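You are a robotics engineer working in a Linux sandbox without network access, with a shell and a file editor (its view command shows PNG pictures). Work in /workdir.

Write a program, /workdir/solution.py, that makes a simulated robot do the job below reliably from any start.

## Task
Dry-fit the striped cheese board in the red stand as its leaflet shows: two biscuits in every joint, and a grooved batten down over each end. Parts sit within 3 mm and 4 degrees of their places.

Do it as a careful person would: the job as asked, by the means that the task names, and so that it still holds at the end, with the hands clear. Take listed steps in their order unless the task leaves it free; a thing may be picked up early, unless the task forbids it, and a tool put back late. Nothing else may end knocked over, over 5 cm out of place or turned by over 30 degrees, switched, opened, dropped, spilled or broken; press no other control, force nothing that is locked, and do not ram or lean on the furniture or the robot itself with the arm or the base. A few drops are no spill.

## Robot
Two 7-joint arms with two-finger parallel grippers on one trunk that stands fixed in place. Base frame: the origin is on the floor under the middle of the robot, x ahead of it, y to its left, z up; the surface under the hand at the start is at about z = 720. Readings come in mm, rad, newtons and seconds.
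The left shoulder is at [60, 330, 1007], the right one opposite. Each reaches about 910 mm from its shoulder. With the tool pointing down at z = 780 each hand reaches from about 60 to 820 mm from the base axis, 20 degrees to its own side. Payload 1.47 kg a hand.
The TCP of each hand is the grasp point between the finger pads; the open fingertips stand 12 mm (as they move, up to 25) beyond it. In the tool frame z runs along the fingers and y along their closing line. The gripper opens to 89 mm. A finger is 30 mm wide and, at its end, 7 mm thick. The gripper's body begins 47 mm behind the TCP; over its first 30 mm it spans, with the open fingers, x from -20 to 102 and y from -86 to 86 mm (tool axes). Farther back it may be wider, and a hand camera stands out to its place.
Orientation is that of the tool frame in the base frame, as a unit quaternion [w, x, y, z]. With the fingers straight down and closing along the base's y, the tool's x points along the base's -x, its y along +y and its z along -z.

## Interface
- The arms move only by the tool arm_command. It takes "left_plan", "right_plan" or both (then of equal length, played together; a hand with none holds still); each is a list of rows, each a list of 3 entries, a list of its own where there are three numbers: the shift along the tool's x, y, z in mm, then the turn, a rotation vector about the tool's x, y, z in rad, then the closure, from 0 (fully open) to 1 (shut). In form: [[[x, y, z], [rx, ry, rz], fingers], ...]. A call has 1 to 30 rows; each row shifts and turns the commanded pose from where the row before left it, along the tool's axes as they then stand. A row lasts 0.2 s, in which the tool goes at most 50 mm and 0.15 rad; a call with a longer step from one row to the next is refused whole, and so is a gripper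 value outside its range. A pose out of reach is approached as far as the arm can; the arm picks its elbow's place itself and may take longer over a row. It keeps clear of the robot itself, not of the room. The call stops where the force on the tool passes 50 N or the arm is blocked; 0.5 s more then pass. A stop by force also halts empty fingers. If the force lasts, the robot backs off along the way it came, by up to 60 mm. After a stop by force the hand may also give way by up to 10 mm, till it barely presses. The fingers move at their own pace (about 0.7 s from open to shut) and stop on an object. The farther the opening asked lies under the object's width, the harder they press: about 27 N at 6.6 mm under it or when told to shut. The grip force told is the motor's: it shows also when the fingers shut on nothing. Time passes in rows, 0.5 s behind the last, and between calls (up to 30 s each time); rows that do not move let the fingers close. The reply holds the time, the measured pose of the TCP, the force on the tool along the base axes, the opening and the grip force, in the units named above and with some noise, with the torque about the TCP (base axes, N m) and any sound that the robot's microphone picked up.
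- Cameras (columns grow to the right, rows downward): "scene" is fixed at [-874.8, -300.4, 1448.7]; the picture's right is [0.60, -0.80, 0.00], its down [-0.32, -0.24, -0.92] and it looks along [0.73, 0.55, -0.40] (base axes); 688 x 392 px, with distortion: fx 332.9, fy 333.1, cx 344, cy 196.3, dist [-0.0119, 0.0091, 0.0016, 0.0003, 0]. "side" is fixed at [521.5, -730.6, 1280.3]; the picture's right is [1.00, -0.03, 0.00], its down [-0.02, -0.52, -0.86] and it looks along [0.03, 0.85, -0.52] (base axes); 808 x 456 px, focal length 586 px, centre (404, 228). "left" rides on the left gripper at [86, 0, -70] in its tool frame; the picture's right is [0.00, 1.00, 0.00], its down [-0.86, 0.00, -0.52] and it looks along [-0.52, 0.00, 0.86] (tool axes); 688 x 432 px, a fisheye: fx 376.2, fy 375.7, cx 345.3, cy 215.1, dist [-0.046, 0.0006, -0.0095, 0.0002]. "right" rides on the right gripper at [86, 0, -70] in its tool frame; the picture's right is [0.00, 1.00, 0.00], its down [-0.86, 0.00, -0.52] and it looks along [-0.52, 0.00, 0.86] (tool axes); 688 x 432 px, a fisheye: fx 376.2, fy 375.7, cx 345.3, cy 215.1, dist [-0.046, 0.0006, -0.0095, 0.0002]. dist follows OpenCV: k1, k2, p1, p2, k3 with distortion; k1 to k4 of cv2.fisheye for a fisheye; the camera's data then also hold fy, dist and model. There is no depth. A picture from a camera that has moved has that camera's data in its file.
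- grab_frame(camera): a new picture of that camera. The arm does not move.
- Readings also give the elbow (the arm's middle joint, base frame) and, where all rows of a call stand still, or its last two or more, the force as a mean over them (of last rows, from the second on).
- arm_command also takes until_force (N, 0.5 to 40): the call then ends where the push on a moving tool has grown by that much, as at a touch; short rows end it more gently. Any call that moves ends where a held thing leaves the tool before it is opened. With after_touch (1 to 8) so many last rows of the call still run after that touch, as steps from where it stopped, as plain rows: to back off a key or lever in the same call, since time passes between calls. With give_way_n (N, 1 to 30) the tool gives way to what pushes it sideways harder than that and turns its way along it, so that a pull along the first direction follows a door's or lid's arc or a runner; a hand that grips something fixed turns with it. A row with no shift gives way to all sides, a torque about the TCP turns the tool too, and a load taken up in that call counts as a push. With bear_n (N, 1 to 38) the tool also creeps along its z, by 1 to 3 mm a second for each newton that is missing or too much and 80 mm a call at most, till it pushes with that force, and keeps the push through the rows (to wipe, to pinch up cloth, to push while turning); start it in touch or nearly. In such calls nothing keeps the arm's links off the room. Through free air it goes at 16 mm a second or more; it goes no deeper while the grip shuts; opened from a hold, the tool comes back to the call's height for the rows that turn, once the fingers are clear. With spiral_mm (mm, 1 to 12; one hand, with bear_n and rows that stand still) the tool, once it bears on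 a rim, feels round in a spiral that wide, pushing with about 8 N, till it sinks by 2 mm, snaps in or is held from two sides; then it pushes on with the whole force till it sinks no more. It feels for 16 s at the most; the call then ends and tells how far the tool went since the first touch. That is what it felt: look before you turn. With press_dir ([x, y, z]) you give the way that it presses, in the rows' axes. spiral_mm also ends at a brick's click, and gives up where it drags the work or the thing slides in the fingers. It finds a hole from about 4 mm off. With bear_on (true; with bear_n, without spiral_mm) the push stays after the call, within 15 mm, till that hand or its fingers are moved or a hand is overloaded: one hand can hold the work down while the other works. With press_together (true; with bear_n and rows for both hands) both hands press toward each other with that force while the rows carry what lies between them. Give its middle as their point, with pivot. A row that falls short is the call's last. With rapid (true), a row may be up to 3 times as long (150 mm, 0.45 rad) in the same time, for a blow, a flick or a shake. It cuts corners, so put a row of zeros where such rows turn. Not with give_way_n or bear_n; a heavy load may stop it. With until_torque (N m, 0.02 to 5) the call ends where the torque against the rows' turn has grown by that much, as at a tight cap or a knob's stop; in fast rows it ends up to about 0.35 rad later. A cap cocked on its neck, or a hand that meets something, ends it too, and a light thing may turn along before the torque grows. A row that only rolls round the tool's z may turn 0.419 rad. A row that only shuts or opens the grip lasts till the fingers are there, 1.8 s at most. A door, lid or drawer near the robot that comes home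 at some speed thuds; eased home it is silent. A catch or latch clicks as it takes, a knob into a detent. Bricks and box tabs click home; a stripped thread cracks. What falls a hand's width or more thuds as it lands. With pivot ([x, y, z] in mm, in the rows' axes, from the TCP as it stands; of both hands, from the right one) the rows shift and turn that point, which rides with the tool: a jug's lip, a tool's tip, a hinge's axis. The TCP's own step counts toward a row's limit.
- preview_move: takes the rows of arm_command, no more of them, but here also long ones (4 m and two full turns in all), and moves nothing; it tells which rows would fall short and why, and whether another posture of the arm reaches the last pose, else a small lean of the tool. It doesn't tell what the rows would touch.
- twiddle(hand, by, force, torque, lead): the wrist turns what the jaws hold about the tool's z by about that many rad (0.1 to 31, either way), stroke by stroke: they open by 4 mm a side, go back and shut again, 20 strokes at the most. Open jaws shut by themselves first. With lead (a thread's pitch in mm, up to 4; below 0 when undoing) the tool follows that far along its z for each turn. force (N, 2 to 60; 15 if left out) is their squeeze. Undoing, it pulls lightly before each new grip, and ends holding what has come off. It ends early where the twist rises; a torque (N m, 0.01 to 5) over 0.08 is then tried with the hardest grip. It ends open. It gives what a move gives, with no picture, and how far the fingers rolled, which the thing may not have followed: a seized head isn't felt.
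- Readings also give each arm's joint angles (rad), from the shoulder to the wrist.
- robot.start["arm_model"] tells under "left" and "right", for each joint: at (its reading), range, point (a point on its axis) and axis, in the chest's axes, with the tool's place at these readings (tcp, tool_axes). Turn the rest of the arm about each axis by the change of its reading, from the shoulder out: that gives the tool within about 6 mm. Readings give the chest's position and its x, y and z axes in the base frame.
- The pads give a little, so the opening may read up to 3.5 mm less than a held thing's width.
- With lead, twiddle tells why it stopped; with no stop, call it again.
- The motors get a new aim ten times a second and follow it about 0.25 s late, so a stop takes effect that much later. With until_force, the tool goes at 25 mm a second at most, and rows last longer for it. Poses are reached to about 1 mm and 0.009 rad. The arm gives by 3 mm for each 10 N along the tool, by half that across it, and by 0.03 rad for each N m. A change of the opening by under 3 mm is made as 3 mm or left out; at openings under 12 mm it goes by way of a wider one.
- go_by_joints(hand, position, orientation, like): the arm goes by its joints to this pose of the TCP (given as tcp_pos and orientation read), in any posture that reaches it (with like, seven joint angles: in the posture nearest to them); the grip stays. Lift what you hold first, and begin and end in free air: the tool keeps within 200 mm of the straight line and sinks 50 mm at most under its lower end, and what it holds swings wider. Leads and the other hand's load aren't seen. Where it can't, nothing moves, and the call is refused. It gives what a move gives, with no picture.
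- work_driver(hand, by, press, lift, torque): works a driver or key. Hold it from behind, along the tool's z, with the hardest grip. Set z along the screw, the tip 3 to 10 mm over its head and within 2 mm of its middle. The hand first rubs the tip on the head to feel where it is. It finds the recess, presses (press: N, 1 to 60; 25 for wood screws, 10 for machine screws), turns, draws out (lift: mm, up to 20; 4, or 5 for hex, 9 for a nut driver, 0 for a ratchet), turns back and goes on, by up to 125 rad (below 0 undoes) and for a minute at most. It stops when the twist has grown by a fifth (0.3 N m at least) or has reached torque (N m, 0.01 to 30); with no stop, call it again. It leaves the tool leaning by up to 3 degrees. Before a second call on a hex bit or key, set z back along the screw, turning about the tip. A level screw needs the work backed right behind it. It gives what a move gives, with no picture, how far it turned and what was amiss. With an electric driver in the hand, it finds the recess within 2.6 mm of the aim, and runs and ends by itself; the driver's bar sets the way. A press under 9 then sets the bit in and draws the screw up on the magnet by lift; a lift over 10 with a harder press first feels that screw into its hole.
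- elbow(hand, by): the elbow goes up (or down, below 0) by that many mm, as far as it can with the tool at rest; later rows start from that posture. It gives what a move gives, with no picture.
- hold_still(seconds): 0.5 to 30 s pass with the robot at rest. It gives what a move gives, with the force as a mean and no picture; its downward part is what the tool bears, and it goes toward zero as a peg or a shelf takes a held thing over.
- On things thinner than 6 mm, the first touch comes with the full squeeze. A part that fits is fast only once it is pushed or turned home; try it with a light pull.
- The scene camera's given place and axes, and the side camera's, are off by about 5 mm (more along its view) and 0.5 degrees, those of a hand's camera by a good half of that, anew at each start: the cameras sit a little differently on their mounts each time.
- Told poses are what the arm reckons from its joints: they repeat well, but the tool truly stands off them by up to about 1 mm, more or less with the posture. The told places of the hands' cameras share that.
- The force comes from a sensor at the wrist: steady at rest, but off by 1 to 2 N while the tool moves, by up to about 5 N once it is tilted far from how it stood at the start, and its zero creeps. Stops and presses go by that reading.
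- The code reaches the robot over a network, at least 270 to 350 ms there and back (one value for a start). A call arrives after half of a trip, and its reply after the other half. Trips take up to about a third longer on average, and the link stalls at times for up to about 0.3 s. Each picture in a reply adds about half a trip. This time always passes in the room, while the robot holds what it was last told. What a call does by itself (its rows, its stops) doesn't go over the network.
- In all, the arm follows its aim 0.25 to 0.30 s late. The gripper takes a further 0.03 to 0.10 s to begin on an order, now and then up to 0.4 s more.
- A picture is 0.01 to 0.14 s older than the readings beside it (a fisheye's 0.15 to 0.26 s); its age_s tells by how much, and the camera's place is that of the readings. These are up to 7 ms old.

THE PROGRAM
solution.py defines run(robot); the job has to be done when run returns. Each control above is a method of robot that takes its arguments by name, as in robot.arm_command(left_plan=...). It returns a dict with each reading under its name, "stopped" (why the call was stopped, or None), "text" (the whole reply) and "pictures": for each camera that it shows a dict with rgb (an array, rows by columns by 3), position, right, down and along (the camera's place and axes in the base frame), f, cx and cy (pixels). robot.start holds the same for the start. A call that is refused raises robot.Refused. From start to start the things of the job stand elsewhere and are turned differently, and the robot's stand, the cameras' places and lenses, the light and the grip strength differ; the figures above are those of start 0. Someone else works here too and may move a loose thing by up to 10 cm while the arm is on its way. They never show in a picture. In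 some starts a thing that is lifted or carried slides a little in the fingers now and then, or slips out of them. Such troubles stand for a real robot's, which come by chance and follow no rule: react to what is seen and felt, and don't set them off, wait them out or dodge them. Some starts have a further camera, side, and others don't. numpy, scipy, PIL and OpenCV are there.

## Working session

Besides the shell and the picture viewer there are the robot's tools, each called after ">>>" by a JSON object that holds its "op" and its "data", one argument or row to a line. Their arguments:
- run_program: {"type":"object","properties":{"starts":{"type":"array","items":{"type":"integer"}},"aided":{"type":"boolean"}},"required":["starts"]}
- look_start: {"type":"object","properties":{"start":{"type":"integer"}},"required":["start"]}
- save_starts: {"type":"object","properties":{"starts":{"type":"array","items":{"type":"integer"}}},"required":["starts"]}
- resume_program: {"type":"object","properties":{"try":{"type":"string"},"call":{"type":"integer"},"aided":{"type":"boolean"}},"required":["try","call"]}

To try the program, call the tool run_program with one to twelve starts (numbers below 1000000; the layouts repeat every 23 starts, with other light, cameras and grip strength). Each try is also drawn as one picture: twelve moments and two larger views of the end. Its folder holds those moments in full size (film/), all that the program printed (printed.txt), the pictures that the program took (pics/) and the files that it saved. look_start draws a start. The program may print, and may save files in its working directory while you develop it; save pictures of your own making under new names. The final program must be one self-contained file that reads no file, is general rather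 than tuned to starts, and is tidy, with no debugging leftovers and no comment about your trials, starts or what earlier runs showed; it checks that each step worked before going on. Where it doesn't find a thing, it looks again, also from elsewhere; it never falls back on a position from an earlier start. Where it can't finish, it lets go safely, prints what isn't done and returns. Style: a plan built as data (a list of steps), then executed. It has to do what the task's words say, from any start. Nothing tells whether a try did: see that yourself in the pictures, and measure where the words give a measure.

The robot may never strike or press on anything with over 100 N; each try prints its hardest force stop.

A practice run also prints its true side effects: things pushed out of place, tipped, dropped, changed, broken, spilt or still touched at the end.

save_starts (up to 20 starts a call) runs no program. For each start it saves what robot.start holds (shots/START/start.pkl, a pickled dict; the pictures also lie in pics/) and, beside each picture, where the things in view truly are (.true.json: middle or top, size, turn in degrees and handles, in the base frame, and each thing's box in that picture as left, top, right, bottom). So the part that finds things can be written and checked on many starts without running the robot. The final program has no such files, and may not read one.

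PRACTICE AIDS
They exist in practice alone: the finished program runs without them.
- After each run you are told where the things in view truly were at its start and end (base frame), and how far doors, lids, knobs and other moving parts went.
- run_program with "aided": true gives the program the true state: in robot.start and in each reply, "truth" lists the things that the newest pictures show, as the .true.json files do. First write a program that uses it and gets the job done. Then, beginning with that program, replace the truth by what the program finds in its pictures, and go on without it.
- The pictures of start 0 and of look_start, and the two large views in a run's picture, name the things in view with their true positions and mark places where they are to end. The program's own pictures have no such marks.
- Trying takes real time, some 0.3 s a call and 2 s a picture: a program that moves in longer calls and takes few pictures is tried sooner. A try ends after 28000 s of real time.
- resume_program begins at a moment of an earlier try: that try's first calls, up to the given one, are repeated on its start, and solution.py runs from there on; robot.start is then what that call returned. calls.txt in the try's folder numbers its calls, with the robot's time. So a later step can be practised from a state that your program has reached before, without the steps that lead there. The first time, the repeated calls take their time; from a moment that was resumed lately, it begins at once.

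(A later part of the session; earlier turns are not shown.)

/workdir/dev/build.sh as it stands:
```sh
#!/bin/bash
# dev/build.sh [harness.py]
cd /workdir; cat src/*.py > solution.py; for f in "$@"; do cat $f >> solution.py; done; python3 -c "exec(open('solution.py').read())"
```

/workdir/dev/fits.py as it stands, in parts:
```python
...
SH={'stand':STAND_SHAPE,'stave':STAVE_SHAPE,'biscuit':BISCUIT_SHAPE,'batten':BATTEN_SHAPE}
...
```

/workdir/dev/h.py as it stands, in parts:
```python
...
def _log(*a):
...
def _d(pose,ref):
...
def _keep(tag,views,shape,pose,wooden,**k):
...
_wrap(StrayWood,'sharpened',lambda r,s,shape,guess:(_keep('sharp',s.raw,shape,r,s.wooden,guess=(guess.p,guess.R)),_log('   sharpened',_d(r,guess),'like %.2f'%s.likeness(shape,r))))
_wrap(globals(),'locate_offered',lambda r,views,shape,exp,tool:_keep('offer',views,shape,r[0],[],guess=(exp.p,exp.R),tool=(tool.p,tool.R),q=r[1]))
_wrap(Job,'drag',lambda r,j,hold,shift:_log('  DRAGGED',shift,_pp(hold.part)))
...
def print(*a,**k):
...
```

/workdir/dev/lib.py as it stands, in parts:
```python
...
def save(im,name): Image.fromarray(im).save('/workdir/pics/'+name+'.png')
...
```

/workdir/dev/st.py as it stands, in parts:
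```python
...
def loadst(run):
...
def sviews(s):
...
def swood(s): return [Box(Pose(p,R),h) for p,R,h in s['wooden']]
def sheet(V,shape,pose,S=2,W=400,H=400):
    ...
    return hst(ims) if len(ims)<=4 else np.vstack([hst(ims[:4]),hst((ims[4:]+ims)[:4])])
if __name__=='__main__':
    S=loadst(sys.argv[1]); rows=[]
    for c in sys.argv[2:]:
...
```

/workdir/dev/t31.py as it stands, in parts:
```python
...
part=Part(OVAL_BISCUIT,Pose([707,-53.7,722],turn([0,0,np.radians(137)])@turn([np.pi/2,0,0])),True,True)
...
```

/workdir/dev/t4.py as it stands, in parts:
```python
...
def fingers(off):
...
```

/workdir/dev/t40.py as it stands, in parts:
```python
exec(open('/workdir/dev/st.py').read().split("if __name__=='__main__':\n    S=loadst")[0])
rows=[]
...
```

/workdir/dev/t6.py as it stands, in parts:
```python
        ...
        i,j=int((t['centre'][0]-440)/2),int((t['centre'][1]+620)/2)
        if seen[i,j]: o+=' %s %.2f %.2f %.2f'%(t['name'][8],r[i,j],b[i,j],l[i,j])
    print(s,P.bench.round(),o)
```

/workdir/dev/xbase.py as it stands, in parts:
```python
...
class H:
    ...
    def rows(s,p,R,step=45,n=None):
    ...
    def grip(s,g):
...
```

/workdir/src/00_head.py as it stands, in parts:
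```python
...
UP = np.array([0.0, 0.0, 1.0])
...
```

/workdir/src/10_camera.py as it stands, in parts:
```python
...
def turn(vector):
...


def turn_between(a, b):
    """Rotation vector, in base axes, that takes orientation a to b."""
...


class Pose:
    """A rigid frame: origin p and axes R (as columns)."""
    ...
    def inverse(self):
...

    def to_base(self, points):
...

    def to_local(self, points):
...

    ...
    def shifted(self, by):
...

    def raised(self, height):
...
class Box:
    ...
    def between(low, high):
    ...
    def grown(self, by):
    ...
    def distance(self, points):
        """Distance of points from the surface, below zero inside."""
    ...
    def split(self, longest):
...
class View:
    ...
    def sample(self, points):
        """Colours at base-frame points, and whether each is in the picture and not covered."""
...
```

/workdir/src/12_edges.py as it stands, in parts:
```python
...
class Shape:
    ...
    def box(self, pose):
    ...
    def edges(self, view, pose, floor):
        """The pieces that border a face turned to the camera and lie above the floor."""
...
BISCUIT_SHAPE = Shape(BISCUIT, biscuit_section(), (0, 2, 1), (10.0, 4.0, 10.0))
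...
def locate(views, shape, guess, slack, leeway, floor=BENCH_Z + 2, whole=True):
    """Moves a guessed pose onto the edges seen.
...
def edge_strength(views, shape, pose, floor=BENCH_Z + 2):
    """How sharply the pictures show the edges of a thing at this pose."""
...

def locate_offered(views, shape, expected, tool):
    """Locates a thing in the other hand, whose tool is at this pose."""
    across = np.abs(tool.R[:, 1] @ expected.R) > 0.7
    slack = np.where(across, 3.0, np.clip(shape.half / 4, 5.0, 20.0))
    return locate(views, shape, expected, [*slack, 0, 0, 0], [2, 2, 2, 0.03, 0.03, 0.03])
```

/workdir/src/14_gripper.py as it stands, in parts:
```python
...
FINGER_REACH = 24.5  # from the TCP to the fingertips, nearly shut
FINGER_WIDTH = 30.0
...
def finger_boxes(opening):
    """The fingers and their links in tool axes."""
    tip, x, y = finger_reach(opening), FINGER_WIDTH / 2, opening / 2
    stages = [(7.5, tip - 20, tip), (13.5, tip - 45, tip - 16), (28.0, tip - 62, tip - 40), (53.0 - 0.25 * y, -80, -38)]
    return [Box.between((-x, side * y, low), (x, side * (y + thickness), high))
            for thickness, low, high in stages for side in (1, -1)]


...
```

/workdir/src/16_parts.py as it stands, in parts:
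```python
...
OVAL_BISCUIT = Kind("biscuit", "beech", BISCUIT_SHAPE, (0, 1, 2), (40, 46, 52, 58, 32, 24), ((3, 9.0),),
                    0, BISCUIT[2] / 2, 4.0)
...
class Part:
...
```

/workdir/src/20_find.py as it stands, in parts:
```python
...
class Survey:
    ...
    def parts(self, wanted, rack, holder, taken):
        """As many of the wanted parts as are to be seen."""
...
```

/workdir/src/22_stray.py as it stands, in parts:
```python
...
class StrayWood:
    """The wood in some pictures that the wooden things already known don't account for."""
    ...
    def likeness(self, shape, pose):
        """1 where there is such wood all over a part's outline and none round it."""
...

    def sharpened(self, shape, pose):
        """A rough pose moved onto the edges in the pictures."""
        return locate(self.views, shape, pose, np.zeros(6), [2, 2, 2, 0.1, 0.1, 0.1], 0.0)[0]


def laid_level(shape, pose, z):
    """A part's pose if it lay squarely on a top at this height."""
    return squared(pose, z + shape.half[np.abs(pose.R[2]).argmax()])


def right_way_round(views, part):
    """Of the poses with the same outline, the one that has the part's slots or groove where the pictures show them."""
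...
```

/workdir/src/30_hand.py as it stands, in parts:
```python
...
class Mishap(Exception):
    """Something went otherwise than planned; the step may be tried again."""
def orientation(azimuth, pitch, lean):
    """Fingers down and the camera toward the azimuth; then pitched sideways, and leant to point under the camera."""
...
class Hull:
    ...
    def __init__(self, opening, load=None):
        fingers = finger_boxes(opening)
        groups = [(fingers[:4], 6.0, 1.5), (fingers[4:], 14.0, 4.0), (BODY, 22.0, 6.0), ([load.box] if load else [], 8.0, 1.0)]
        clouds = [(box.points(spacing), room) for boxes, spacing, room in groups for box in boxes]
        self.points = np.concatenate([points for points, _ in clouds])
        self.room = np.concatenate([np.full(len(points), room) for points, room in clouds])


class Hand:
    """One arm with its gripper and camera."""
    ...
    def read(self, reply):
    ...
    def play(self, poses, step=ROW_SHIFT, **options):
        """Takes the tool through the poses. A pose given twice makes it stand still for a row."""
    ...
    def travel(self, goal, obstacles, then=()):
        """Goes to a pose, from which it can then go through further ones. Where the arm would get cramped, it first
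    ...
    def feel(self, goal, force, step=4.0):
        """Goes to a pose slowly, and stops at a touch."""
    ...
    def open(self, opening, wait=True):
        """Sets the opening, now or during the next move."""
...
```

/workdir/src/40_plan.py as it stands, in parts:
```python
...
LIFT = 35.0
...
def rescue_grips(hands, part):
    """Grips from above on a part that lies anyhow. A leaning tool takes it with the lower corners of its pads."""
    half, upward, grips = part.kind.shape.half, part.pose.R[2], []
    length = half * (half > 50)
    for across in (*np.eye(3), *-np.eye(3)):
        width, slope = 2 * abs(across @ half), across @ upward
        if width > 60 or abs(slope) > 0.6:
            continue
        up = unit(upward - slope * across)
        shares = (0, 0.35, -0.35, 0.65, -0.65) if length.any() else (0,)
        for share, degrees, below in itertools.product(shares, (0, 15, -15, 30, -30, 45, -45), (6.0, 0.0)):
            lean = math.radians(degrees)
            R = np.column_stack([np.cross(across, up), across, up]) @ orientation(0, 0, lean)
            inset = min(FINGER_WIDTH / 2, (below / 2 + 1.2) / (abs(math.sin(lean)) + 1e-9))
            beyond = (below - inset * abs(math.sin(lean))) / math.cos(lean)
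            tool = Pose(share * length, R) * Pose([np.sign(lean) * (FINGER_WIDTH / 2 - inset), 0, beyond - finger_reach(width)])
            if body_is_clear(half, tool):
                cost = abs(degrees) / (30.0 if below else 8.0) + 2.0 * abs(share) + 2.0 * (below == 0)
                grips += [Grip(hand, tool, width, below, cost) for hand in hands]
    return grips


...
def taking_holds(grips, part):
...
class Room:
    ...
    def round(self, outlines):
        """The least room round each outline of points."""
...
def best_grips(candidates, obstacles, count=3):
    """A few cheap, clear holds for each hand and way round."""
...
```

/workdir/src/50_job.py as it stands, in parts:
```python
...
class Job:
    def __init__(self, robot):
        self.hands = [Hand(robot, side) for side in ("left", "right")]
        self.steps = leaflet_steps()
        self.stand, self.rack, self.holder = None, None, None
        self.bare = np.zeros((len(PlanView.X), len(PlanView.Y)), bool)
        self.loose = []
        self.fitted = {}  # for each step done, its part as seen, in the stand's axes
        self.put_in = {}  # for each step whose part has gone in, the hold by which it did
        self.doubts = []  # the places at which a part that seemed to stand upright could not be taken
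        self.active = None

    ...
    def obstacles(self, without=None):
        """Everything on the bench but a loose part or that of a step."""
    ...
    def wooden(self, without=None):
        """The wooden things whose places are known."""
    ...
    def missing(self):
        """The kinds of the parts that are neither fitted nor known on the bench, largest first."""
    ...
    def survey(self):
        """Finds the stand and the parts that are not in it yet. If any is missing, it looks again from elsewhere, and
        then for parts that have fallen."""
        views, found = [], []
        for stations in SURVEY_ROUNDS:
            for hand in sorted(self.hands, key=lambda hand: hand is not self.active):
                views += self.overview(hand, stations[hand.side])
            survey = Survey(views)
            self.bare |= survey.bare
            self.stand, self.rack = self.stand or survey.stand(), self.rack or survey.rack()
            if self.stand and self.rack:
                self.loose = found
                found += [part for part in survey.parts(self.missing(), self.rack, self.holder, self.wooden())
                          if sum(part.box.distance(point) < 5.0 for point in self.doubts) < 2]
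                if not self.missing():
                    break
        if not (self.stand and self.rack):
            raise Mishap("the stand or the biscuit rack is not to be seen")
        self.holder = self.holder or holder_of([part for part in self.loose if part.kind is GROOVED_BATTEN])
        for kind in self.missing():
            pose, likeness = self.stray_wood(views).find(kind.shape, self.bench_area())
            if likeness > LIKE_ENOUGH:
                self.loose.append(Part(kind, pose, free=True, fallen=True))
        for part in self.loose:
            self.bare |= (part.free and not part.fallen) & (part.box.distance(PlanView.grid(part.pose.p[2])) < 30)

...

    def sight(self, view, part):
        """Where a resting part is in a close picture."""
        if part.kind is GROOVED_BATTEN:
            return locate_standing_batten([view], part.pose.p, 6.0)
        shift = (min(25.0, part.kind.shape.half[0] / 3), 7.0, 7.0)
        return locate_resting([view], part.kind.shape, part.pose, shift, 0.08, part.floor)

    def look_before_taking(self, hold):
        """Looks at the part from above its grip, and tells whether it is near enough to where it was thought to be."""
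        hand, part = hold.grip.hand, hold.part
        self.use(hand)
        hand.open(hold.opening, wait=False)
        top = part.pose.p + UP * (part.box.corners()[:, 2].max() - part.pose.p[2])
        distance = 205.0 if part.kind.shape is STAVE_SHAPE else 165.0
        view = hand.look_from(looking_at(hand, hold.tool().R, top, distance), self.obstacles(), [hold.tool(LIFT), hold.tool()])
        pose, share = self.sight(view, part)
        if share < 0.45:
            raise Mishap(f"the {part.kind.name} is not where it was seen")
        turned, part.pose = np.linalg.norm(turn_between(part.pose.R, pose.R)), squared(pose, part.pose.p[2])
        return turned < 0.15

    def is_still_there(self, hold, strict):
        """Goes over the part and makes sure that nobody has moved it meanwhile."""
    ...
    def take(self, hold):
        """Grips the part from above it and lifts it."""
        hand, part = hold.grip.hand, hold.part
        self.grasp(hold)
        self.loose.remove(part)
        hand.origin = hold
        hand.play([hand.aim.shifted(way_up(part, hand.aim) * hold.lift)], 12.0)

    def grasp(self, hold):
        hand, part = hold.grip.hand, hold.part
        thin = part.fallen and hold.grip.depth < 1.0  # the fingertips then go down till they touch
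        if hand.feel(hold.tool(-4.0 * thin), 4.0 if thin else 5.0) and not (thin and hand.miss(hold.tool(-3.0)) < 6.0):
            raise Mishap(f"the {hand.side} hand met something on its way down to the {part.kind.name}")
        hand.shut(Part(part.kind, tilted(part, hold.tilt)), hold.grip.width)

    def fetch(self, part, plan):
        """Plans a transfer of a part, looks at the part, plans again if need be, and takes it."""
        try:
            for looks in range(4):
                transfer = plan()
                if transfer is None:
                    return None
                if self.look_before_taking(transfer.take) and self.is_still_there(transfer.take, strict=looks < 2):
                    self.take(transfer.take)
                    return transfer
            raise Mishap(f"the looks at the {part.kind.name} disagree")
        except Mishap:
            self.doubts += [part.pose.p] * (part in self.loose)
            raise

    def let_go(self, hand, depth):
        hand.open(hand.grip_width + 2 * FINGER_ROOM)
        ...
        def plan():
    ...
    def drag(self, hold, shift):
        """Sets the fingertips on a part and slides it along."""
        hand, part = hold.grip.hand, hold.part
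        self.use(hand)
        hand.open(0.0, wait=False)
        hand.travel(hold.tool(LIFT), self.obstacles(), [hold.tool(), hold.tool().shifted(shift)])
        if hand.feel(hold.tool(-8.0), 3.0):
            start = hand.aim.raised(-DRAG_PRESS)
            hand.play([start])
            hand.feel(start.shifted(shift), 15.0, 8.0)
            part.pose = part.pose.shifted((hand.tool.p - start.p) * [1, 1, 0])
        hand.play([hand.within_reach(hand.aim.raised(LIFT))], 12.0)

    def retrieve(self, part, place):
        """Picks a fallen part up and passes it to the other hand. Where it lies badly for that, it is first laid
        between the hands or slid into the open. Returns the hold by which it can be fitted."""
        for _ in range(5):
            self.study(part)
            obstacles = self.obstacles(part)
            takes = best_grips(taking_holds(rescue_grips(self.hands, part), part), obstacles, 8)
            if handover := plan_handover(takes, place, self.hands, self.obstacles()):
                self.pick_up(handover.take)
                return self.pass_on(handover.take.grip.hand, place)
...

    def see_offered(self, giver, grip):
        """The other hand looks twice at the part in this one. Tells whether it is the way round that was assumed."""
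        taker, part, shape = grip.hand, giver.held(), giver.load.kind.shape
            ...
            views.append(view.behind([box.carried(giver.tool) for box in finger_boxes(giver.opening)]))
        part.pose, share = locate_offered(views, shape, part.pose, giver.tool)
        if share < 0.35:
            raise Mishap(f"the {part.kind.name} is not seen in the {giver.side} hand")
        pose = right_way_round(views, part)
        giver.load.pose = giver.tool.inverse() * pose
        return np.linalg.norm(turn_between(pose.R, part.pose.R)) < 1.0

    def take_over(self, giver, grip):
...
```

View /workdir/pics/a.png

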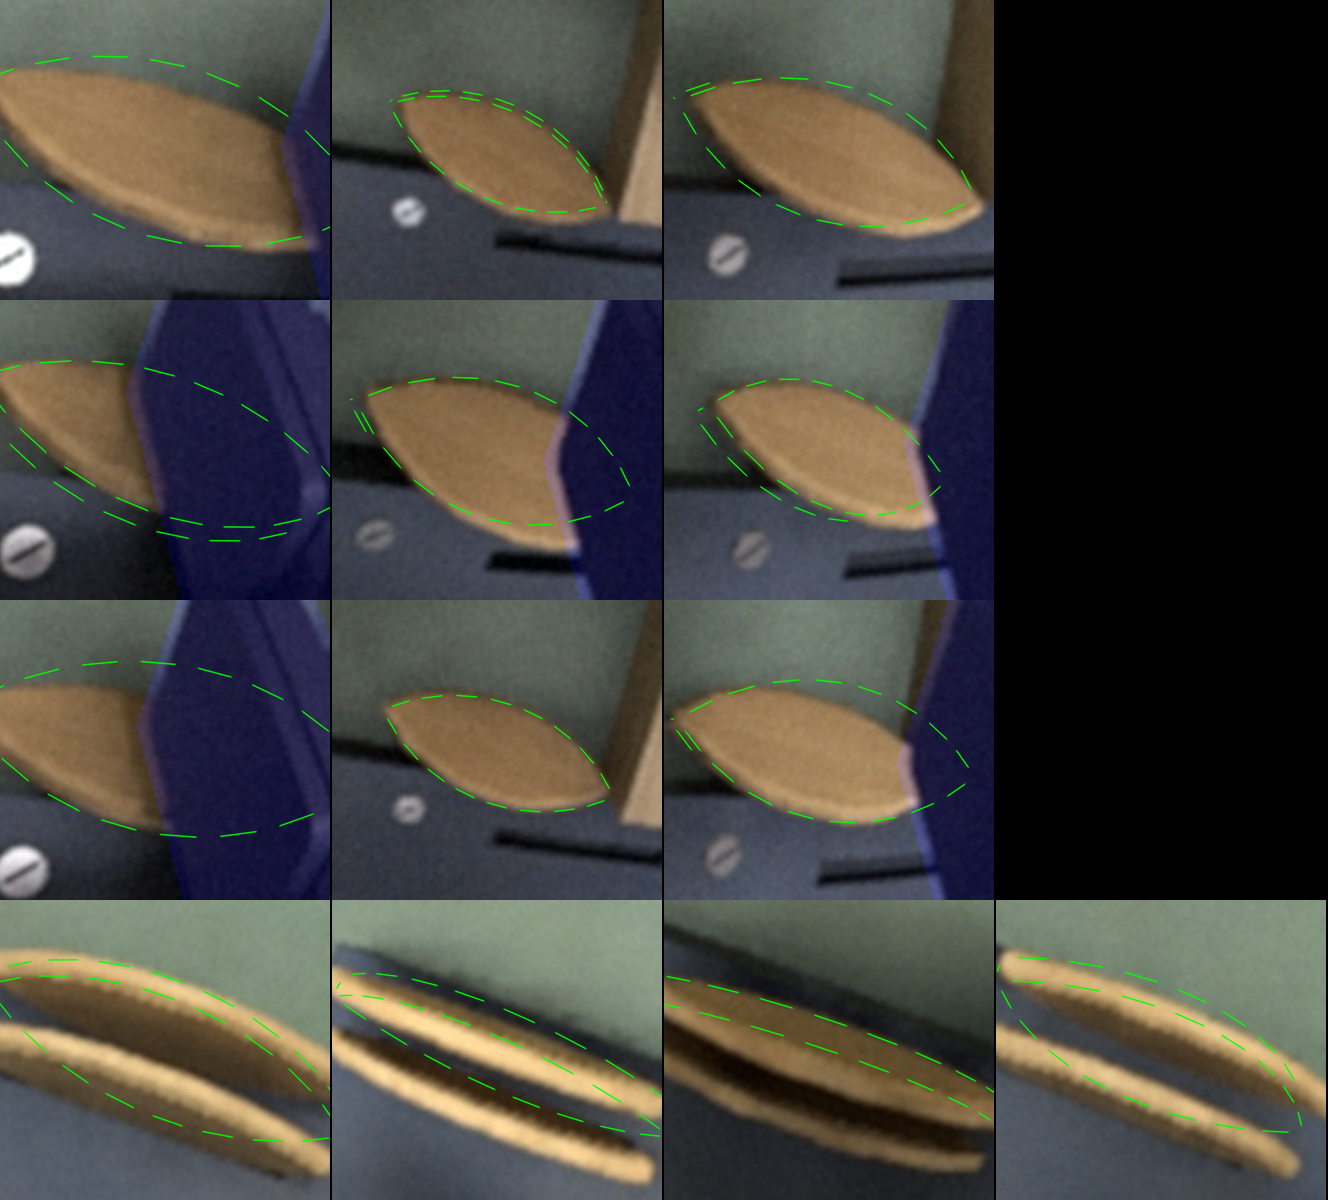

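```bash
cd /workdir && cat > dev/t41.py <<'E'

def run(robot):
    h=Hand(robot,'right'); h.closure=1.0
    def tr():
        d=robot.grab_frame(camera='right'); T=d['truth']; T=T.get('things',T) if isinstance(T,dict) else T
        print([(t['centre'],t.get('yaw'),t.get('tilt')) for t in T if 'biscuit' in t['name'] and t['centre'][0]>690 and t['centre'][1]<-100])
    top=np.array([700.5,-260.1,733.0])
    tool=Pose(top,orientation(0,0,math.radians(50)))*Pose([15,0,-FINGER_REACH])
    h.play([tool.raised(20)]); tr()
    print(h.feel(tool.raised(-8),3.0),h.tool.p-tool.p)
    t0=h.tool
    try:
        h.play([h.aim.shifted([53,39,0])],2.5,bear_n=4.0,press_dir=(h.aim.R.T@-UP).tolist())
    except robot.Refused as e: print('refused',e)
    print(h.stopped,h.tool.p-t0.p,h.force); h.aim=h.tool
    h.play([h.aim.raised(30)]); h.play([h.aim.shifted([-40,0,30])]); tr()
E
dev/build.sh dev/t41.py; sed -n 386,392p runs/021_start6/calls.txt | cut -c1-120
```

```text
386 929.9 s arm_command
387 930.2 s grab_frame
388 934.0 s arm_command
389 937.1 s arm_command
390 938.2 s arm_command
391 941.7 s arm_command
392 943.1 s arm_command
```

>>> {"op": "resume_program", "data": {
  "try": "021_start6",
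  "call": 388,
  "aided": true
}}

```text
start 6: the program ran to its end; ended at 947 s after 7 calls; force stops 0; side effects: none; picture: runs/022_start6/film.png
truly, at the start (base frame, mm): tongued walnut stave middle [706.0, 269.0, 737.0], turned -3.0 degrees; tongued maple stave middle [603.0, 357.0, 737.0], turned -3.0 degrees; tongued cherry stave middle [807.0, 41.0, 737.0], turned 102.0 degrees; tongued maple stave middle [632.0, 137.0, 737.0], turned 71.0 degrees; tongued walnut stave middle [685.0, 313.0, 737.0], turned 3.0 degrees; oval beech biscuit middle [549.0, -196.0, 737.0], turned -90.0 degrees; oval beech biscuit middle [593.0, -196.0, 737.0], turned -90.0 degrees; oval beech biscuit middle [637.0, -196.0, 737.0], turned -90.0 degrees; oval beech biscuit middle [681.0, -196.0, 737.0], turned -90.0 degrees; oval beech biscuit middle [549.0, -284.0, 737.0], turned -90.0 degrees; oval beech biscuit middle [593.0, -284.0, 737.0], turned -90.0 degrees; oval beech biscuit middle [637.0, -284.0, 737.0], turned -90.0 degrees; oval beech biscuit middle [681.0, -284.0, 737.0], turned -90.0 degrees; grooved oak batten middle [730.0, -310.0, 811.0], turned -90.0 degrees; grooved oak batten middle [800.0, -310.0, 811.0], turned -90.0 degrees; brown mailer left inner wall middle [625.0, -604.0, 721.0], turned to 0.0 degrees (shut 90.0, open 0.0)
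truly, at the end (base frame, mm): tongued walnut stave middle [725.0, -1.0, 745.0], turned 90.0 degrees; tongued maple stave middle [603.0, 357.0, 737.0], turned -3.0 degrees; tongued cherry stave middle [807.0, 41.0, 737.0], turned 102.0 degrees; tongued maple stave middle [632.0, 137.0, 737.0], turned 71.0 degrees; tongued walnut stave middle [685.0, 314.0, 737.0], turned 3.0 degrees; oval beech biscuit middle [549.0, -196.0, 737.0], turned -90.0 degrees; oval beech biscuit middle [593.0, -196.0, 737.0], turned -90.0 degrees; oval beech biscuit middle [637.0, -196.0, 737.0], turned -90.0 degrees; oval beech biscuit middle [725.0, 48.0, 762.0], turned 90.0 degrees; oval beech biscuit middle [549.0, -284.0, 737.0], turned -90.0 degrees; oval beech biscuit middle [593.0, -284.0, 737.0], turned -90.0 degrees; oval beech biscuit middle [637.0, -284.0, 737.0], turned -90.0 degrees; oval beech biscuit middle [701.0, -260.0, 730.0], turned -107.0 degrees; grooved oak batten middle [730.0, -310.0, 811.0], turned -90.0 degrees; grooved oak batten middle [800.0, -310.0, 811.0], turned -90.0 degrees; cheese board leaflet middle [962.0, 32.0, 853.0], turned -94.0 degrees
truly, parts that move: brown mailer left inner wall turns from 90 (shut) to 0 (open) degrees: 0 at the start, 0 to 0 on the way, 0 at the end
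[([701.0, -260.0, 730.0], -107.0, 126)]
True [ 1.22627471 -0.2        -1.03896308]
None [ 51.9  37.8 -11.4] [-0.5 -0.3  2. ]
[([701.0, -260.0, 730.0], -107.0, 126)]
```

```bash
cd /workdir && cat > dev/t42.py <<'E'
exec(open('/workdir/dev/st.py').read().split("if __name__=='__main__':\n    S=loadst")[0])
import time
def truth(run,s,p):
    T=pickle.load(open(f'/workdir/runs/{run}/truth.pkl','rb')); out=[]
    for v in s['views']:
        t=T[v['n']] or []; t=t.get('things',t) if isinstance(t,dict) else t
        out+=[x for x in t if s['shape'] in x.get('name','') and 'centre' in x]
    return min(out,key=lambda t:np.linalg.norm(t['centre']-p)) if out else None
def err(pose,t):
    tilt=np.degrees(np.arccos(abs(pose.R[2,2]))); tt=min(t['tilt'],180-t['tilt'])
    return '%s t%+3d y%+3d'%((pose.p-t['centre']).round(1),tilt-tt,(np.degrees(pose.yaw)-t['yaw']+90)%180-90)
def sharp2(w,shape,pose,floor=0.0):
    ax=shape.half.argmax(); L=np.arange(3)==ax; fits=[]
    for roll in np.radians((0,25,-25,50,-50)):
        g=pose*Pose(R=turn(L*roll))
        g,_=locate(w.views,shape,g,[*np.where(L,0,4),*np.where(L,.2,0)],[1,1,1,.05,.05,.05],floor)
        g,q=locate(w.views,shape,g,[*np.where(L,3,0),*np.where(L,0,3/shape.half.max())],[2,2,2,.1,.1,.1],floor)
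        fits.append((g,edge_strength(w.views,shape,g,floor)/sum(len(shape.edges(v,g,floor)) for v in w.views),w.likeness(shape,g)))
    return fits
if __name__=='__main__':
  np.set_printoptions(precision=1,suppress=True)
  for run in sys.argv[1:]:
    last=None
    for s in loadst(run):
        if s['tag']!='sharp' or len(s['views'])<3: continue
        t=truth(run,s,s['pose'][0])
        if t is None or (t['tilt']%90==0 and last==t['tilt']): continue
        last=t['tilt']
        w=StrayWood(sviews(s),swood(s)); shape=SH[s['shape']]; t0=time.time(); F=sharp2(w,shape,Pose(*s['guess']))
        b=max(F,key=lambda f:f[1]); c=max(F,key=lambda f:f[1]*f[2])
        print(run[:3],s['call'],t['tilt'],'old',err(Pose(*s['pose']),t),'| edge',err(b[0],t),'%.2f %.2f'%b[1:],'| both',err(c[0],t) if c is not b else '=','%.1fs'%(time.time()-t0))
E
python3 dev/t42.py 021_start6 021_start4 020_start4 020_start1 021_start1
```

```text
021 60 90 old [-0.1  1.6  0.6] t +0 y +0 | edge [-0.1  1.6  0.6] t +0 y +0 1.58 1.62 | both = 4.9s
021 137 0 old [-0.9 -0.3  0.3] t +1 y +0 | edge [-0.9 -0.3  0.3] t +1 y +0 2.39 0.97 | both = 3.9s
021 387 126 old [-0.5 -0.1  0.3] t -4 y +0 | edge [-0.5 -0.2  0.4] t -4 y +0 1.71 1.27 | both [-0.5 -0.2  0.4] t -4 y +0 3.0s
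021 398 127 old [ 0.2  1.4 -2.1] t+31 y +2 | edge [-1.3  0.9 -0.6] t +1 y +0 1.60 1.21 | both [-0.7  0.   0. ] t -4 y +0 2.6s
021 412 127 old [-2.1  0.9 -4.5] t+28 y +0 | edge [-0.   2.1  2.7] t -6 y +2 1.32 1.16 | both = 2.8s
021 423 129 old [-0.4  1.  -4.1] t +8 y +2 | edge [-0.   0.9  2. ] t -6 y +1 1.17 1.19 | both = 2.6s
021 434 128 old [-0.   0.1  0.6] t+23 y +0 | edge [-0.7 -0.3  0.4] t -5 y +0 1.52 1.23 | both = 2.9s
021 473 128 old [-0.2  0.  -0.4] t -3 y +0 | edge [-0.6 -0.3  0.7] t -3 y +0 1.82 1.28 | both = 3.9s
021 484 128 old [-1.2  1.7 -4.1] t+31 y +0 | edge [1.6 0.5 4. ] t+32 y +1 1.44 1.13 | both [-0.  -0.1  0.9] t -4 y +0 2.3s
021 498 128 old [-0.4  0.4  1. ] t+19 y +1 | edge [-0.9  0.1  0.7] t -5 y +0 1.53 1.24 | both [-0.9  0.1  0.7] t -5 y +0 2.2s
021 512 129 old [ 1.3  1.6 -0.2] t+32 y +3 | edge [-0.3 -0.2  0.2] t -5 y +0 1.40 1.25 | both = 2.9s
021 523 129 old [1.  0.7 5.1] t+31 y +2 | edge [-0.6 -0.3  1.6] t -6 y -1 1.40 1.19 | both = 2.3s
021 560 90 old [-0.4  0.6 -1.9] t +0 y +0 | edge [-0.4  0.6 -1.8] t -1 y +0 2.09 1.18 | both [-0.4  0.6 -1.8] t -1 y +0 3.5s
021 78 90 old [ 0.9 -0.5 -0.4] t +0 y +0 | edge [ 0.9 -0.5 -0.4] t +0 y +0 1.64 1.48 | both = 5.2s
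021 144 0 old [-2.4 -0.3 -5.5] t+26 y -2 | edge [-1.   0.3 -0.3] t +0 y +0 2.37 1.00 | both = 3.8s
021 191 90 old [ 0.4 -0.2 -1. ] t +0 y +0 | edge [ 0.4 -0.2 -1. ] t +0 y +0 2.42 1.20 | both [ 0.6 -0.4 -0.6] t -3 y +0 3.2s
020 109 0 old [ 0.5 -0.9 -2.9] t+10 y +2 | edge [-0.9  0.6 -0.9] t +0 y +0 2.17 0.92 | both = 2.9s
020 123 31 old [-1.8  3.3 -1.4] t +6 y +3 | edge [-2.7  0.1 -1.5] t+22 y +2 1.22 0.56 | both [1.2 2.7 0.6] t-15 y +0 2.6s
020 95 0 old [ 0.4 -0.3 -1.2] t +1 y +0 | edge [ 0.4 -0.3 -1.2] t +1 y +0 2.12 1.15 | both = 2.9s
021 58 90 old [ 0.1  0.3 -0.6] t +0 y +0 | edge [ 0.1  0.3 -0.6] t +0 y +0 1.46 1.45 | both = 4.5s
```

```bash
cd /workdir && python3 - <<'E'
p='src/22_stray.py'; s=open(p).read()
a=s.index("    def sharpened"); b=s.index("def laid_level")
s=s[:a]+'''    def sharpened(self, shape, rough):
        """A rough pose moved onto the edges in the pictures."""
        poses = [pose for pose, _ in locate_rolled(self.views, shape, rough, (0, 25, -25, 50, -50), 4.0, 3.0)]
        return max(poses, key=lambda pose: mean_edge_strength(self.views, shape, pose) * self.likeness(shape, pose))


'''+s[b:]
open(p,'w').write(s)
p='src/12_edges.py'; s=open(p).read()
a=s.index("def locate_offered")
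s=s[:a]+'''def locate_rolled(views, shape, guess, degrees, across, along):
    """Locates a thing that may lie anyhow, once for each of these rolls about its length."""
    length = shape.half == shape.half.max()
    for roll in np.radians(degrees):
        pose = guess * Pose(R=turn(length * roll))
        pose, _ = locate(views, shape, pose, [*~length * across, *length * 0.2], [1, 1, 1, 0.05, 0.05, 0.05], 0.0)
        yield locate(views, shape, pose, [*length * along, *~length * 3.0 / shape.half.max()], [2, 2, 2, 0.1, 0.1, 0.1], 0.0)


def mean_edge_strength(views, shape, pose):
    return edge_strength(views, shape, pose, 0.0) / sum(len(shape.edges(view, pose, 0.0)) for view in views)


def locate_offered(views, shape, expected, tool):
    """Locates a thing in the other hand, whose tool is at this pose."""
    across = np.abs(tool.R[:, 1] @ expected.R) > 0.7
    slack = np.where(across, 3.0, np.clip(shape.half / 4, 5.0, 20.0))
    return locate(views, shape, expected, [*slack, 0, 0, 0], [2, 2, 2, 0.03, 0.03, 0.03])


'''
open(p,'w').write(s)
E
cat > dev/t43.py <<'E'
exec(open('/workdir/dev/t42.py').read().split("if __name__=='__main__':\n  np")[0])
np.set_printoptions(precision=1,suppress=True); rows=[]
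for run in sys.argv[1:]:
    for s in loadst(run):
        if s['tag']!='offer': continue
        V=sviews(s); shape=SH[s['shape']]; g=Pose(*s['guess']); t=truth(run,s,g.p); tool=Pose(*s['tool'])
        F=list(locate_rolled(V,shape,g,(0,20,-20,40,-40),5.0,3.0)); b=max(F,key=lambda f:mean_edge_strength(V,shape,f[0]))
        print(run,s['call'],s['shape'],'guess',err(g,t),'| old',err(Pose(*s['pose']),t),'%.2f'%s['q'],'| new',err(b[0],t),'%.2f %.2f'%(b[1],mean_edge_strength(V,shape,b[0])),'d',g.to_local(b[0].p),np.degrees(Rotation.from_matrix(g.R.T@b[0].R).as_rotvec()))
        if s['shape']=='biscuit': rows.append(sheet(V,shape,b[0],2,220,300))
save(np.vstack([hst(rows[i:i+3]) for i in range(0,len(rows)//3*3,3)]),'a')
E
python3 dev/t43.py 021_start4 021_start6
```

```text
021_start4 87 stave guess [-0.5 -1.4 -0.3] t +0 y +0 | old [-0.8 -0.1  0.5] t +0 y +0 0.88 | new [-0.8 -0.1  0.5] t +0 y +0 0.88 1.62 d [0.8 1.2 0.1] [0.6 0.2 0.2]
021_start4 153 biscuit guess [ 1.5  5.9 -0. ] t-18 y -5 | old [-1.9 -2.6  1.8] t-17 y -5 0.00 | new [1.1 7.9 2.5] t +3 y -7 0.00 2.22 d [-1.2 -1.6  2.5] [-21.4   2.4   0.8]
021_start4 201 biscuit guess [-0.3  0.  -0.3] t +0 y +0 | old [-1.2 -0.8 -1. ] t +0 y +0 0.00 | new [-1.  -1.  -1.1] t -1 y +0 0.00 1.94 d [-0.   0.4  1.4] [ 1.6  1.  -0.1]
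021_start4 249 biscuit guess [-0.8  0.5  0.5] t +0 y +0 | old [-1.6 -0.9 -0.9] t -1 y +0 0.00 | new [-1.6 -0.9 -0.8] t -1 y +0 0.00 1.86 d [-0.   0.4  2.1] [ 1.8  1.  -0.3]
021_start4 305 biscuit guess [-1.4  0.3  0.3] t +0 y +0 | old [ 1.7 -1.7 -0.5] t +3 y +1 0.00 | new [ 1.8 -1.8 -0.6] t +3 y +1 0.00 1.55 d [-1.3 -1.4 -3.4] [-4.  -1.   0.7]
021_start4 350 biscuit guess [-0.1 -0.   0.1] t +0 y +0 | old [-0.7 -0.5  0.3] t +0 y +0 0.00 | new [ 1.5 -1.7  0.1] t +0 y -2 0.50 1.94 d [2.2 0.7 0.4] [ 0.8 -2.4  0.2]
021_start4 406 biscuit guess [-0.6  0.1 -0. ] t +0 y +0 | old [-0.3 -0.2  0.5] t +0 y +0 0.00 | new [-0.4 -1.6 -1.2] t -4 y -6 0.00 1.63 d [-1.9 -0.5 -0.5] [1.7 4.1 0.5]
021_start6 77 stave guess [ 1.4 -0.   0.2] t +0 y +0 | old [ 0.7  0.2 -0.7] t +0 y +0 0.78 | new [ 0.8  0.3 -0.7] t +0 y +0 0.78 1.23 d [-1.1 -0.1 -0.2] [-0.5  0.3  0.2]
021_start6 166 biscuit guess [-0.2 -0.1  0.7] t +0 y +0 | old [-0.6 -0.7  1. ] t -2 y +1 0.00 | new [-0.7 -0.6  1. ] t -2 y +2 0.00 1.66 d [-0.4 -0.4 -0.5] [ 2.  -1.   0.7]
021_start6 220 biscuit guess [ 0.  -0.2  0. ] t +0 y +1 | old [ 0.1 -0.2  0.1] t -1 y +1 0.00 | new [0.2 0.1 0.1] t -2 y +2 0.00 1.73 d [0.  0.  0.3] [ 1.8 -1.3  0.6]
021_start6 274 biscuit guess [-0.3  0.3  1. ] t +0 y +0 | old [-0.7  0.3  0.7] t -2 y +1 0.00 | new [-0.7  0.6  0.7] t -3 y +3 0.00 1.75 d [-0.4  0.5  0. ] [ 2.1 -3.5  0.8]
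021_start6 328 biscuit guess [-0.2 -0.6  0.7] t +0 y +0 | old [-0.1 -2.6 -0.6] t -2 y +1 0.97 | new [-0.  -2.5 -0.6] t -2 y +1 0.97 1.70 d [ 1.2  0.3 -1.9] [ 1.6 -1.   0.7]
```

View /workdir/pics/a.png

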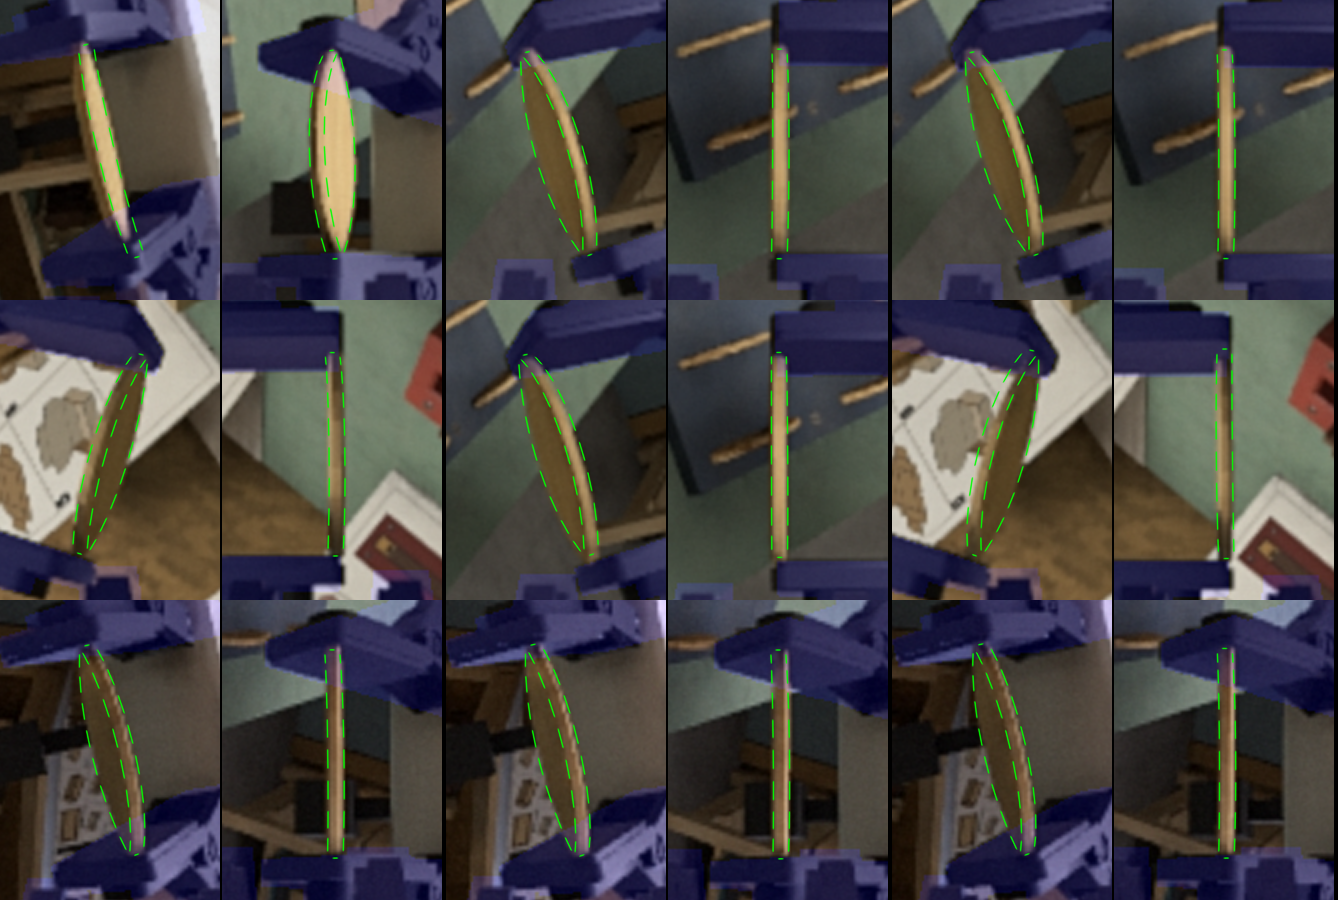

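```bash
cd /workdir && cat > dev/t44.py <<'E'
exec(open('/workdir/dev/t42.py').read().split("if __name__=='__main__':\n  np")[0])
ims=[]
for run,c,k in (('021_start4',350,1),('021_start4',305,1),('021_start4',305,0)):
    s=[s for s in loadst(run) if s['tag']=='offer' and s['call']==c][0]; v=sviews(s)[k]; tool=Pose(*s['tool'])
    # rectified view of the finger's side plane nearest to the camera
    x=15*np.sign(tool.to_local(v.camera.p)[0]); 
    Y,Z=np.meshgrid(np.arange(-55,55,.125),np.arange(-30,30,.125),indexing='ij')
    col,_=v.sample(tool.to_base(np.stack([np.full_like(Y,x),Y,Z],-1))); im=(255*(col/255)**.5).astype(np.uint8).copy()
    for b in finger_boxes(56.0):
        lo,hi=b.pose.p-b.half,b.pose.p+b.half
        cv2.rectangle(im,(int((lo[2]+30)*8),int((lo[1]+55)*8)),(int((hi[2]+30)*8),int((hi[1]+55)*8)),(0,255,0),1)
    print(tool.to_local(v.camera.p).round()); ims.append(im)
save(hst(ims),'a')
E
python3 dev/t44.py
```

```text
[-193.   40.   17.]
[-194.  -38.   18.]
[-181.  -29.   85.]
```

View /workdir/pics/a.png

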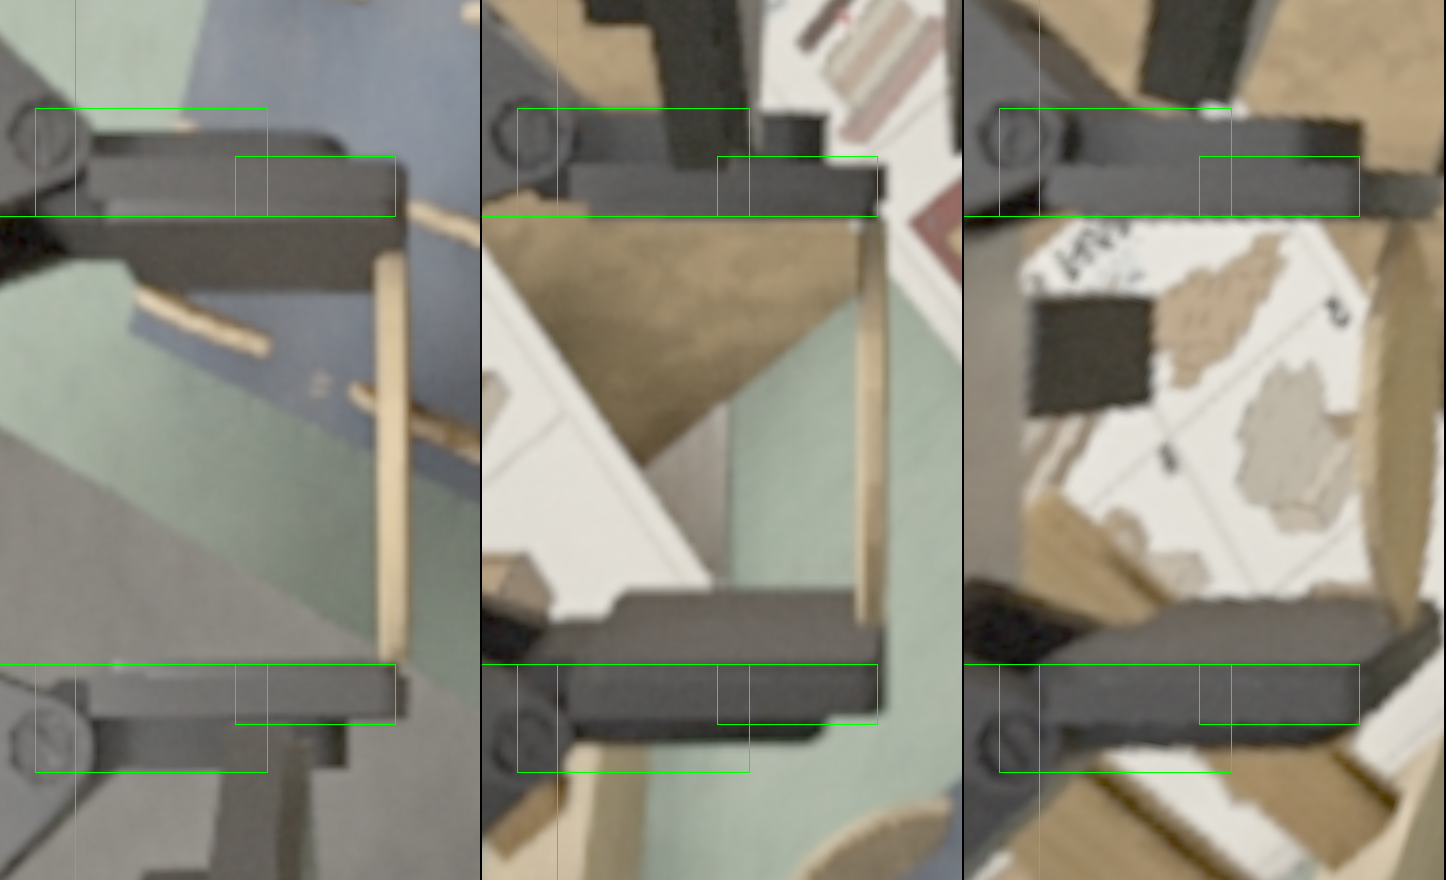

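```bash
cd /workdir && python3 - <<'E'
def sub(p,*pairs):
    s=open(p).read()
    for a,b in pairs:
        assert a in s,(p,a); s=s.replace(a,b)
    open(p,'w').write(s)
sub('src/14_gripper.py',('''    stages = [(7.5, tip - 20, tip), (13.5, tip - 45, tip - 16), (28.0, tip - 62, tip - 40), (53.0 - 0.25 * y, -80, -38)]
    return [Box.between((-x, side * y, low), (x, side * (y + thickness), high))
            for thickness, low, high in stages for side in (1, -1)]''','''    stages = [(x, 7.5, tip - 20, tip), (8.5, 13.3, tip - 20, tip - 6.5), (x, 13.5, tip - 45, tip - 16),
              (x, 28.0, tip - 62, tip - 40), (x, 53.0 - 0.25 * y, -80, -38)]
    return [Box.between((-half_width, side * y, low), (half_width, side * (y + thickness), high))
            for half_width, thickness, low, high in stages for side in (1, -1)]'''))
sub('src/30_hand.py',("(fingers[:4], 6.0, 1.5), (fingers[4:], 14.0, 4.0)","(fingers[:6], 6.0, 1.5), (fingers[6:], 14.0, 4.0)"))
s=open('src/12_edges.py').read(); a=s.index("def locate_rolled")
s=s[:a]+'''def rolled_fits(views, shape, guess, degrees, across, along):
    """The poses of a thing that may lie anyhow, located once for each of these rolls about its length."""
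    length = shape.half == shape.half.max()
    for roll in np.radians(degrees):
        pose = guess * Pose(R=turn(length * roll))
        pose = locate(views, shape, pose, [*~length * across, *length * 0.2], [1, 1, 1, 0.05, 0.05, 0.05], 0.0)[0]
        yield locate(views, shape, pose, [*length * along, *~length * 3.0 / shape.half.max()], [2, 2, 2, 0.1, 0.1, 0.1], 0.0)[0]


def mean_edge_strength(views, shape, pose):
    return edge_strength(views, shape, pose, 0.0) / sum(len(shape.edges(view, pose, 0.0)) for view in views)


def locate_offered(views, shape, expected):
    """Locates a thing in the other hand. A biscuit that is held by its tips may have rolled."""
    rolls = (0, 20, -20, 40, -40) if shape is BISCUIT_SHAPE else (0,)
    poses = [expected, *rolled_fits(views, shape, expected, rolls, 6.0, shape.half.max() / 5)]
    return max(poses, key=lambda pose: mean_edge_strength(views, shape, pose))


'''
open('src/12_edges.py','w').write(s)
sub('src/22_stray.py',("poses = [pose for pose, _ in locate_rolled(self.views, shape, rough, (0, 25, -25, 50, -50), 4.0, 3.0)]","poses = rolled_fits(self.views, shape, rough, (0, 25, -25, 50, -50), 4.0, 3.0)"))
sub('src/40_plan.py',("(0, 15, -15, 30, -30, 45, -45), (6.0, 0.0))","(0, 5, -5, 15, -15, 30, -30, 45, -45), (6.0, 0.0))"),
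("inset = min(FINGER_WIDTH / 2, (below / 2 + 1.2) / (abs(math.sin(lean)) + 1e-9))","inset = min(6.0, (below / 2 + 1.2) / abs(math.sin(lean))) if degrees else FINGER_WIDTH / 2"))
sub('src/50_job.py',('''        part.pose, share = locate_offered(views, shape, part.pose, giver.tool)
        if share < 0.35:
            raise Mishap(f"the {part.kind.name} is not seen in the {giver.side} hand")
        pose = right_way_round(views, part)
        giver.load.pose = giver.tool.inverse() * pose
        return np.linalg.norm(turn_between(pose.R, part.pose.R)) < 1.0
''','''        pose = right_way_round(views, Part(part.kind, locate_offered(views, shape, part.pose)))
        giver.load.pose = giver.tool.inverse() * pose
        return np.linalg.norm(turn_between(pose.R, part.pose.R)) < 0.25
'''),("Tells whether it is the way round that was assumed.","Tells whether it is turned as was assumed."),
("thin = part.fallen and hold.grip.depth < 1.0  # the fingertips then go down till they touch","thin = part.kind is OVAL_BISCUIT and hold.grip.depth < 1.0  # the fingertips then go down till they touch"),
('''        hand.open(hold.opening, wait=False)
        hand.travel(hold.tool(LIFT), self.obstacles(), [hold.tool()])
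        self.take(hold)
''','''        hand.open(hold.opening)
        hand.travel(hold.tool(LIFT), self.obstacles(), [hold.tool()])
        self.take(hold)
'''),("hand.open(0.0, wait=False)","hand.open(0.0)"),
('''        self.grasp(hold)
        self.loose.remove(part)
''','''        with self.doubting(part):
            self.grasp(hold)
        self.loose.remove(part)
'''),
('''        try:
            for looks in range(4):
                transfer = plan()
                if transfer is None:
                    return None
                if self.look_before_taking(transfer.take) and self.is_still_there(transfer.take, strict=looks < 2):
                    self.take(transfer.take)
                    return transfer
            raise Mishap(f"the looks at the {part.kind.name} disagree")
        except Mishap:
            self.doubts += [part.pose.p] * (part in self.loose)
            raise
''','''        with self.doubting(part):
            for looks in range(4):
                transfer = plan()
                if transfer is None:
                    return None
                if self.look_before_taking(transfer.take) and self.is_still_there(transfer.take, strict=looks < 2):
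                    break
            else:
                raise Mishap(f"the looks at the {part.kind.name} disagree")
        self.take(transfer.take)
        return transfer
'''),
('''    def sight(self, view, part):''','''    @contextlib.contextmanager
    def doubting(self, part):
        """Notes the place if a part can't be taken there."""
        try:
            yield
        except Mishap:
            self.doubts.append(part.pose.p)
            raise

    def doubts_about(self, part):
        return sum(part.box.distance(point) < 5.0 for point in self.doubts)

    def sight(self, view, part):'''),
('''                found += [part for part in survey.parts(self.missing(), self.rack, self.holder, self.wooden())
                          if sum(part.box.distance(point) < 5.0 for point in self.doubts) < 2]
''','''                parts = survey.parts(self.missing(), self.rack, self.holder, self.wooden())
                found += [part for part in parts if self.doubts_about(part) < 2]
'''),
("# the places at which a part that seemed to stand upright could not be taken","# the places at which a part could not be taken"),
('''            takes = best_grips(taking_holds(rescue_grips(self.hands, part), part), obstacles, 8)
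''','''            wider = [box.grown(1.5 * self.doubts_about(part)) for box in obstacles]
            takes = best_grips(taking_holds(rescue_grips(self.hands, part), part), wider, 8)
'''))
sub('dev/h.py',("lambda r,views,shape,exp,tool:_keep('offer',views,shape,r[0],[],guess=(exp.p,exp.R),tool=(tool.p,tool.R),q=r[1])","lambda r,views,shape,exp:(_keep('offer',views,shape,r,[],guess=(exp.p,exp.R)),_log('   offered',_d(r,exp),'%.2f'%mean_edge_strength(views,shape,r)))"))
E
cat dev/t31.py | head -30; cat dev/all.sh; grep -n "def \|^class " dev/fake.py
```

```text
__name__='x'
exec(open('/workdir/dev/t11.py').read())
def st(t):
    s=stance_of(t,0); return '%s az%d pi%d le%d'%(s[:3].round(),*np.degrees(s[3:]).round())
j=mk(4); j.loose=[p for p in j.loose if p.kind is not BOTTOM_STAVE and np.linalg.norm(p.pose.p[:2]-[681,-96])>10]; j.put_in[j.steps[0]]=None
part=Part(OVAL_BISCUIT,Pose([707,-53.7,722],turn([0,0,np.radians(137)])@turn([np.pi/2,0,0])),True,True)
t=time.time(); r=plan_drag(j.hands,part,Room(j.bare,j.obstacles()),j.obstacles()); print(r and (r[0].grip.hand.side,st(r[0].tool()),r[1]),time.time()-t)
cd /workdir; (python3 dev/fake.py 0 1 2 3 4 5 6 7 8 9 10 11 > /tmp/a.txt 2>&1 &  python3 dev/fake.py 12 13 14 15 16 17 18 19 20 21 22 > /tmp/b.txt 2>&1; wait); cat /tmp/a.txt /tmp/b.txt | cut -c1-500
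5:class Fake:
7:    def __init__(s,n):
13:    def reply(s):
19:    def arm_command(s,**k):
33:    def elbow(s,hand,by):
37:    def go_by_joints(s,hand,position,orientation,like):
45:class DV:
46:    def behind(s,b): return s
47:    def uncovered(s): return s
50:def locate(views,shape,guess,*a,**k): return guess,1.0
53:def shut(h,part,width): h.robot.width[h.side]=width; _shut(h,part,width); h.robot.width[h.side]=width
56:def opn(h,*a,**k): h.robot.width[h.side]=0; _open(h,*a,**k)
58:def survey(j):
67:def fit(j,step): j.hands[0].robot.step=step.name; return _fit(j,step)
70:def aside(j,part,step):
```

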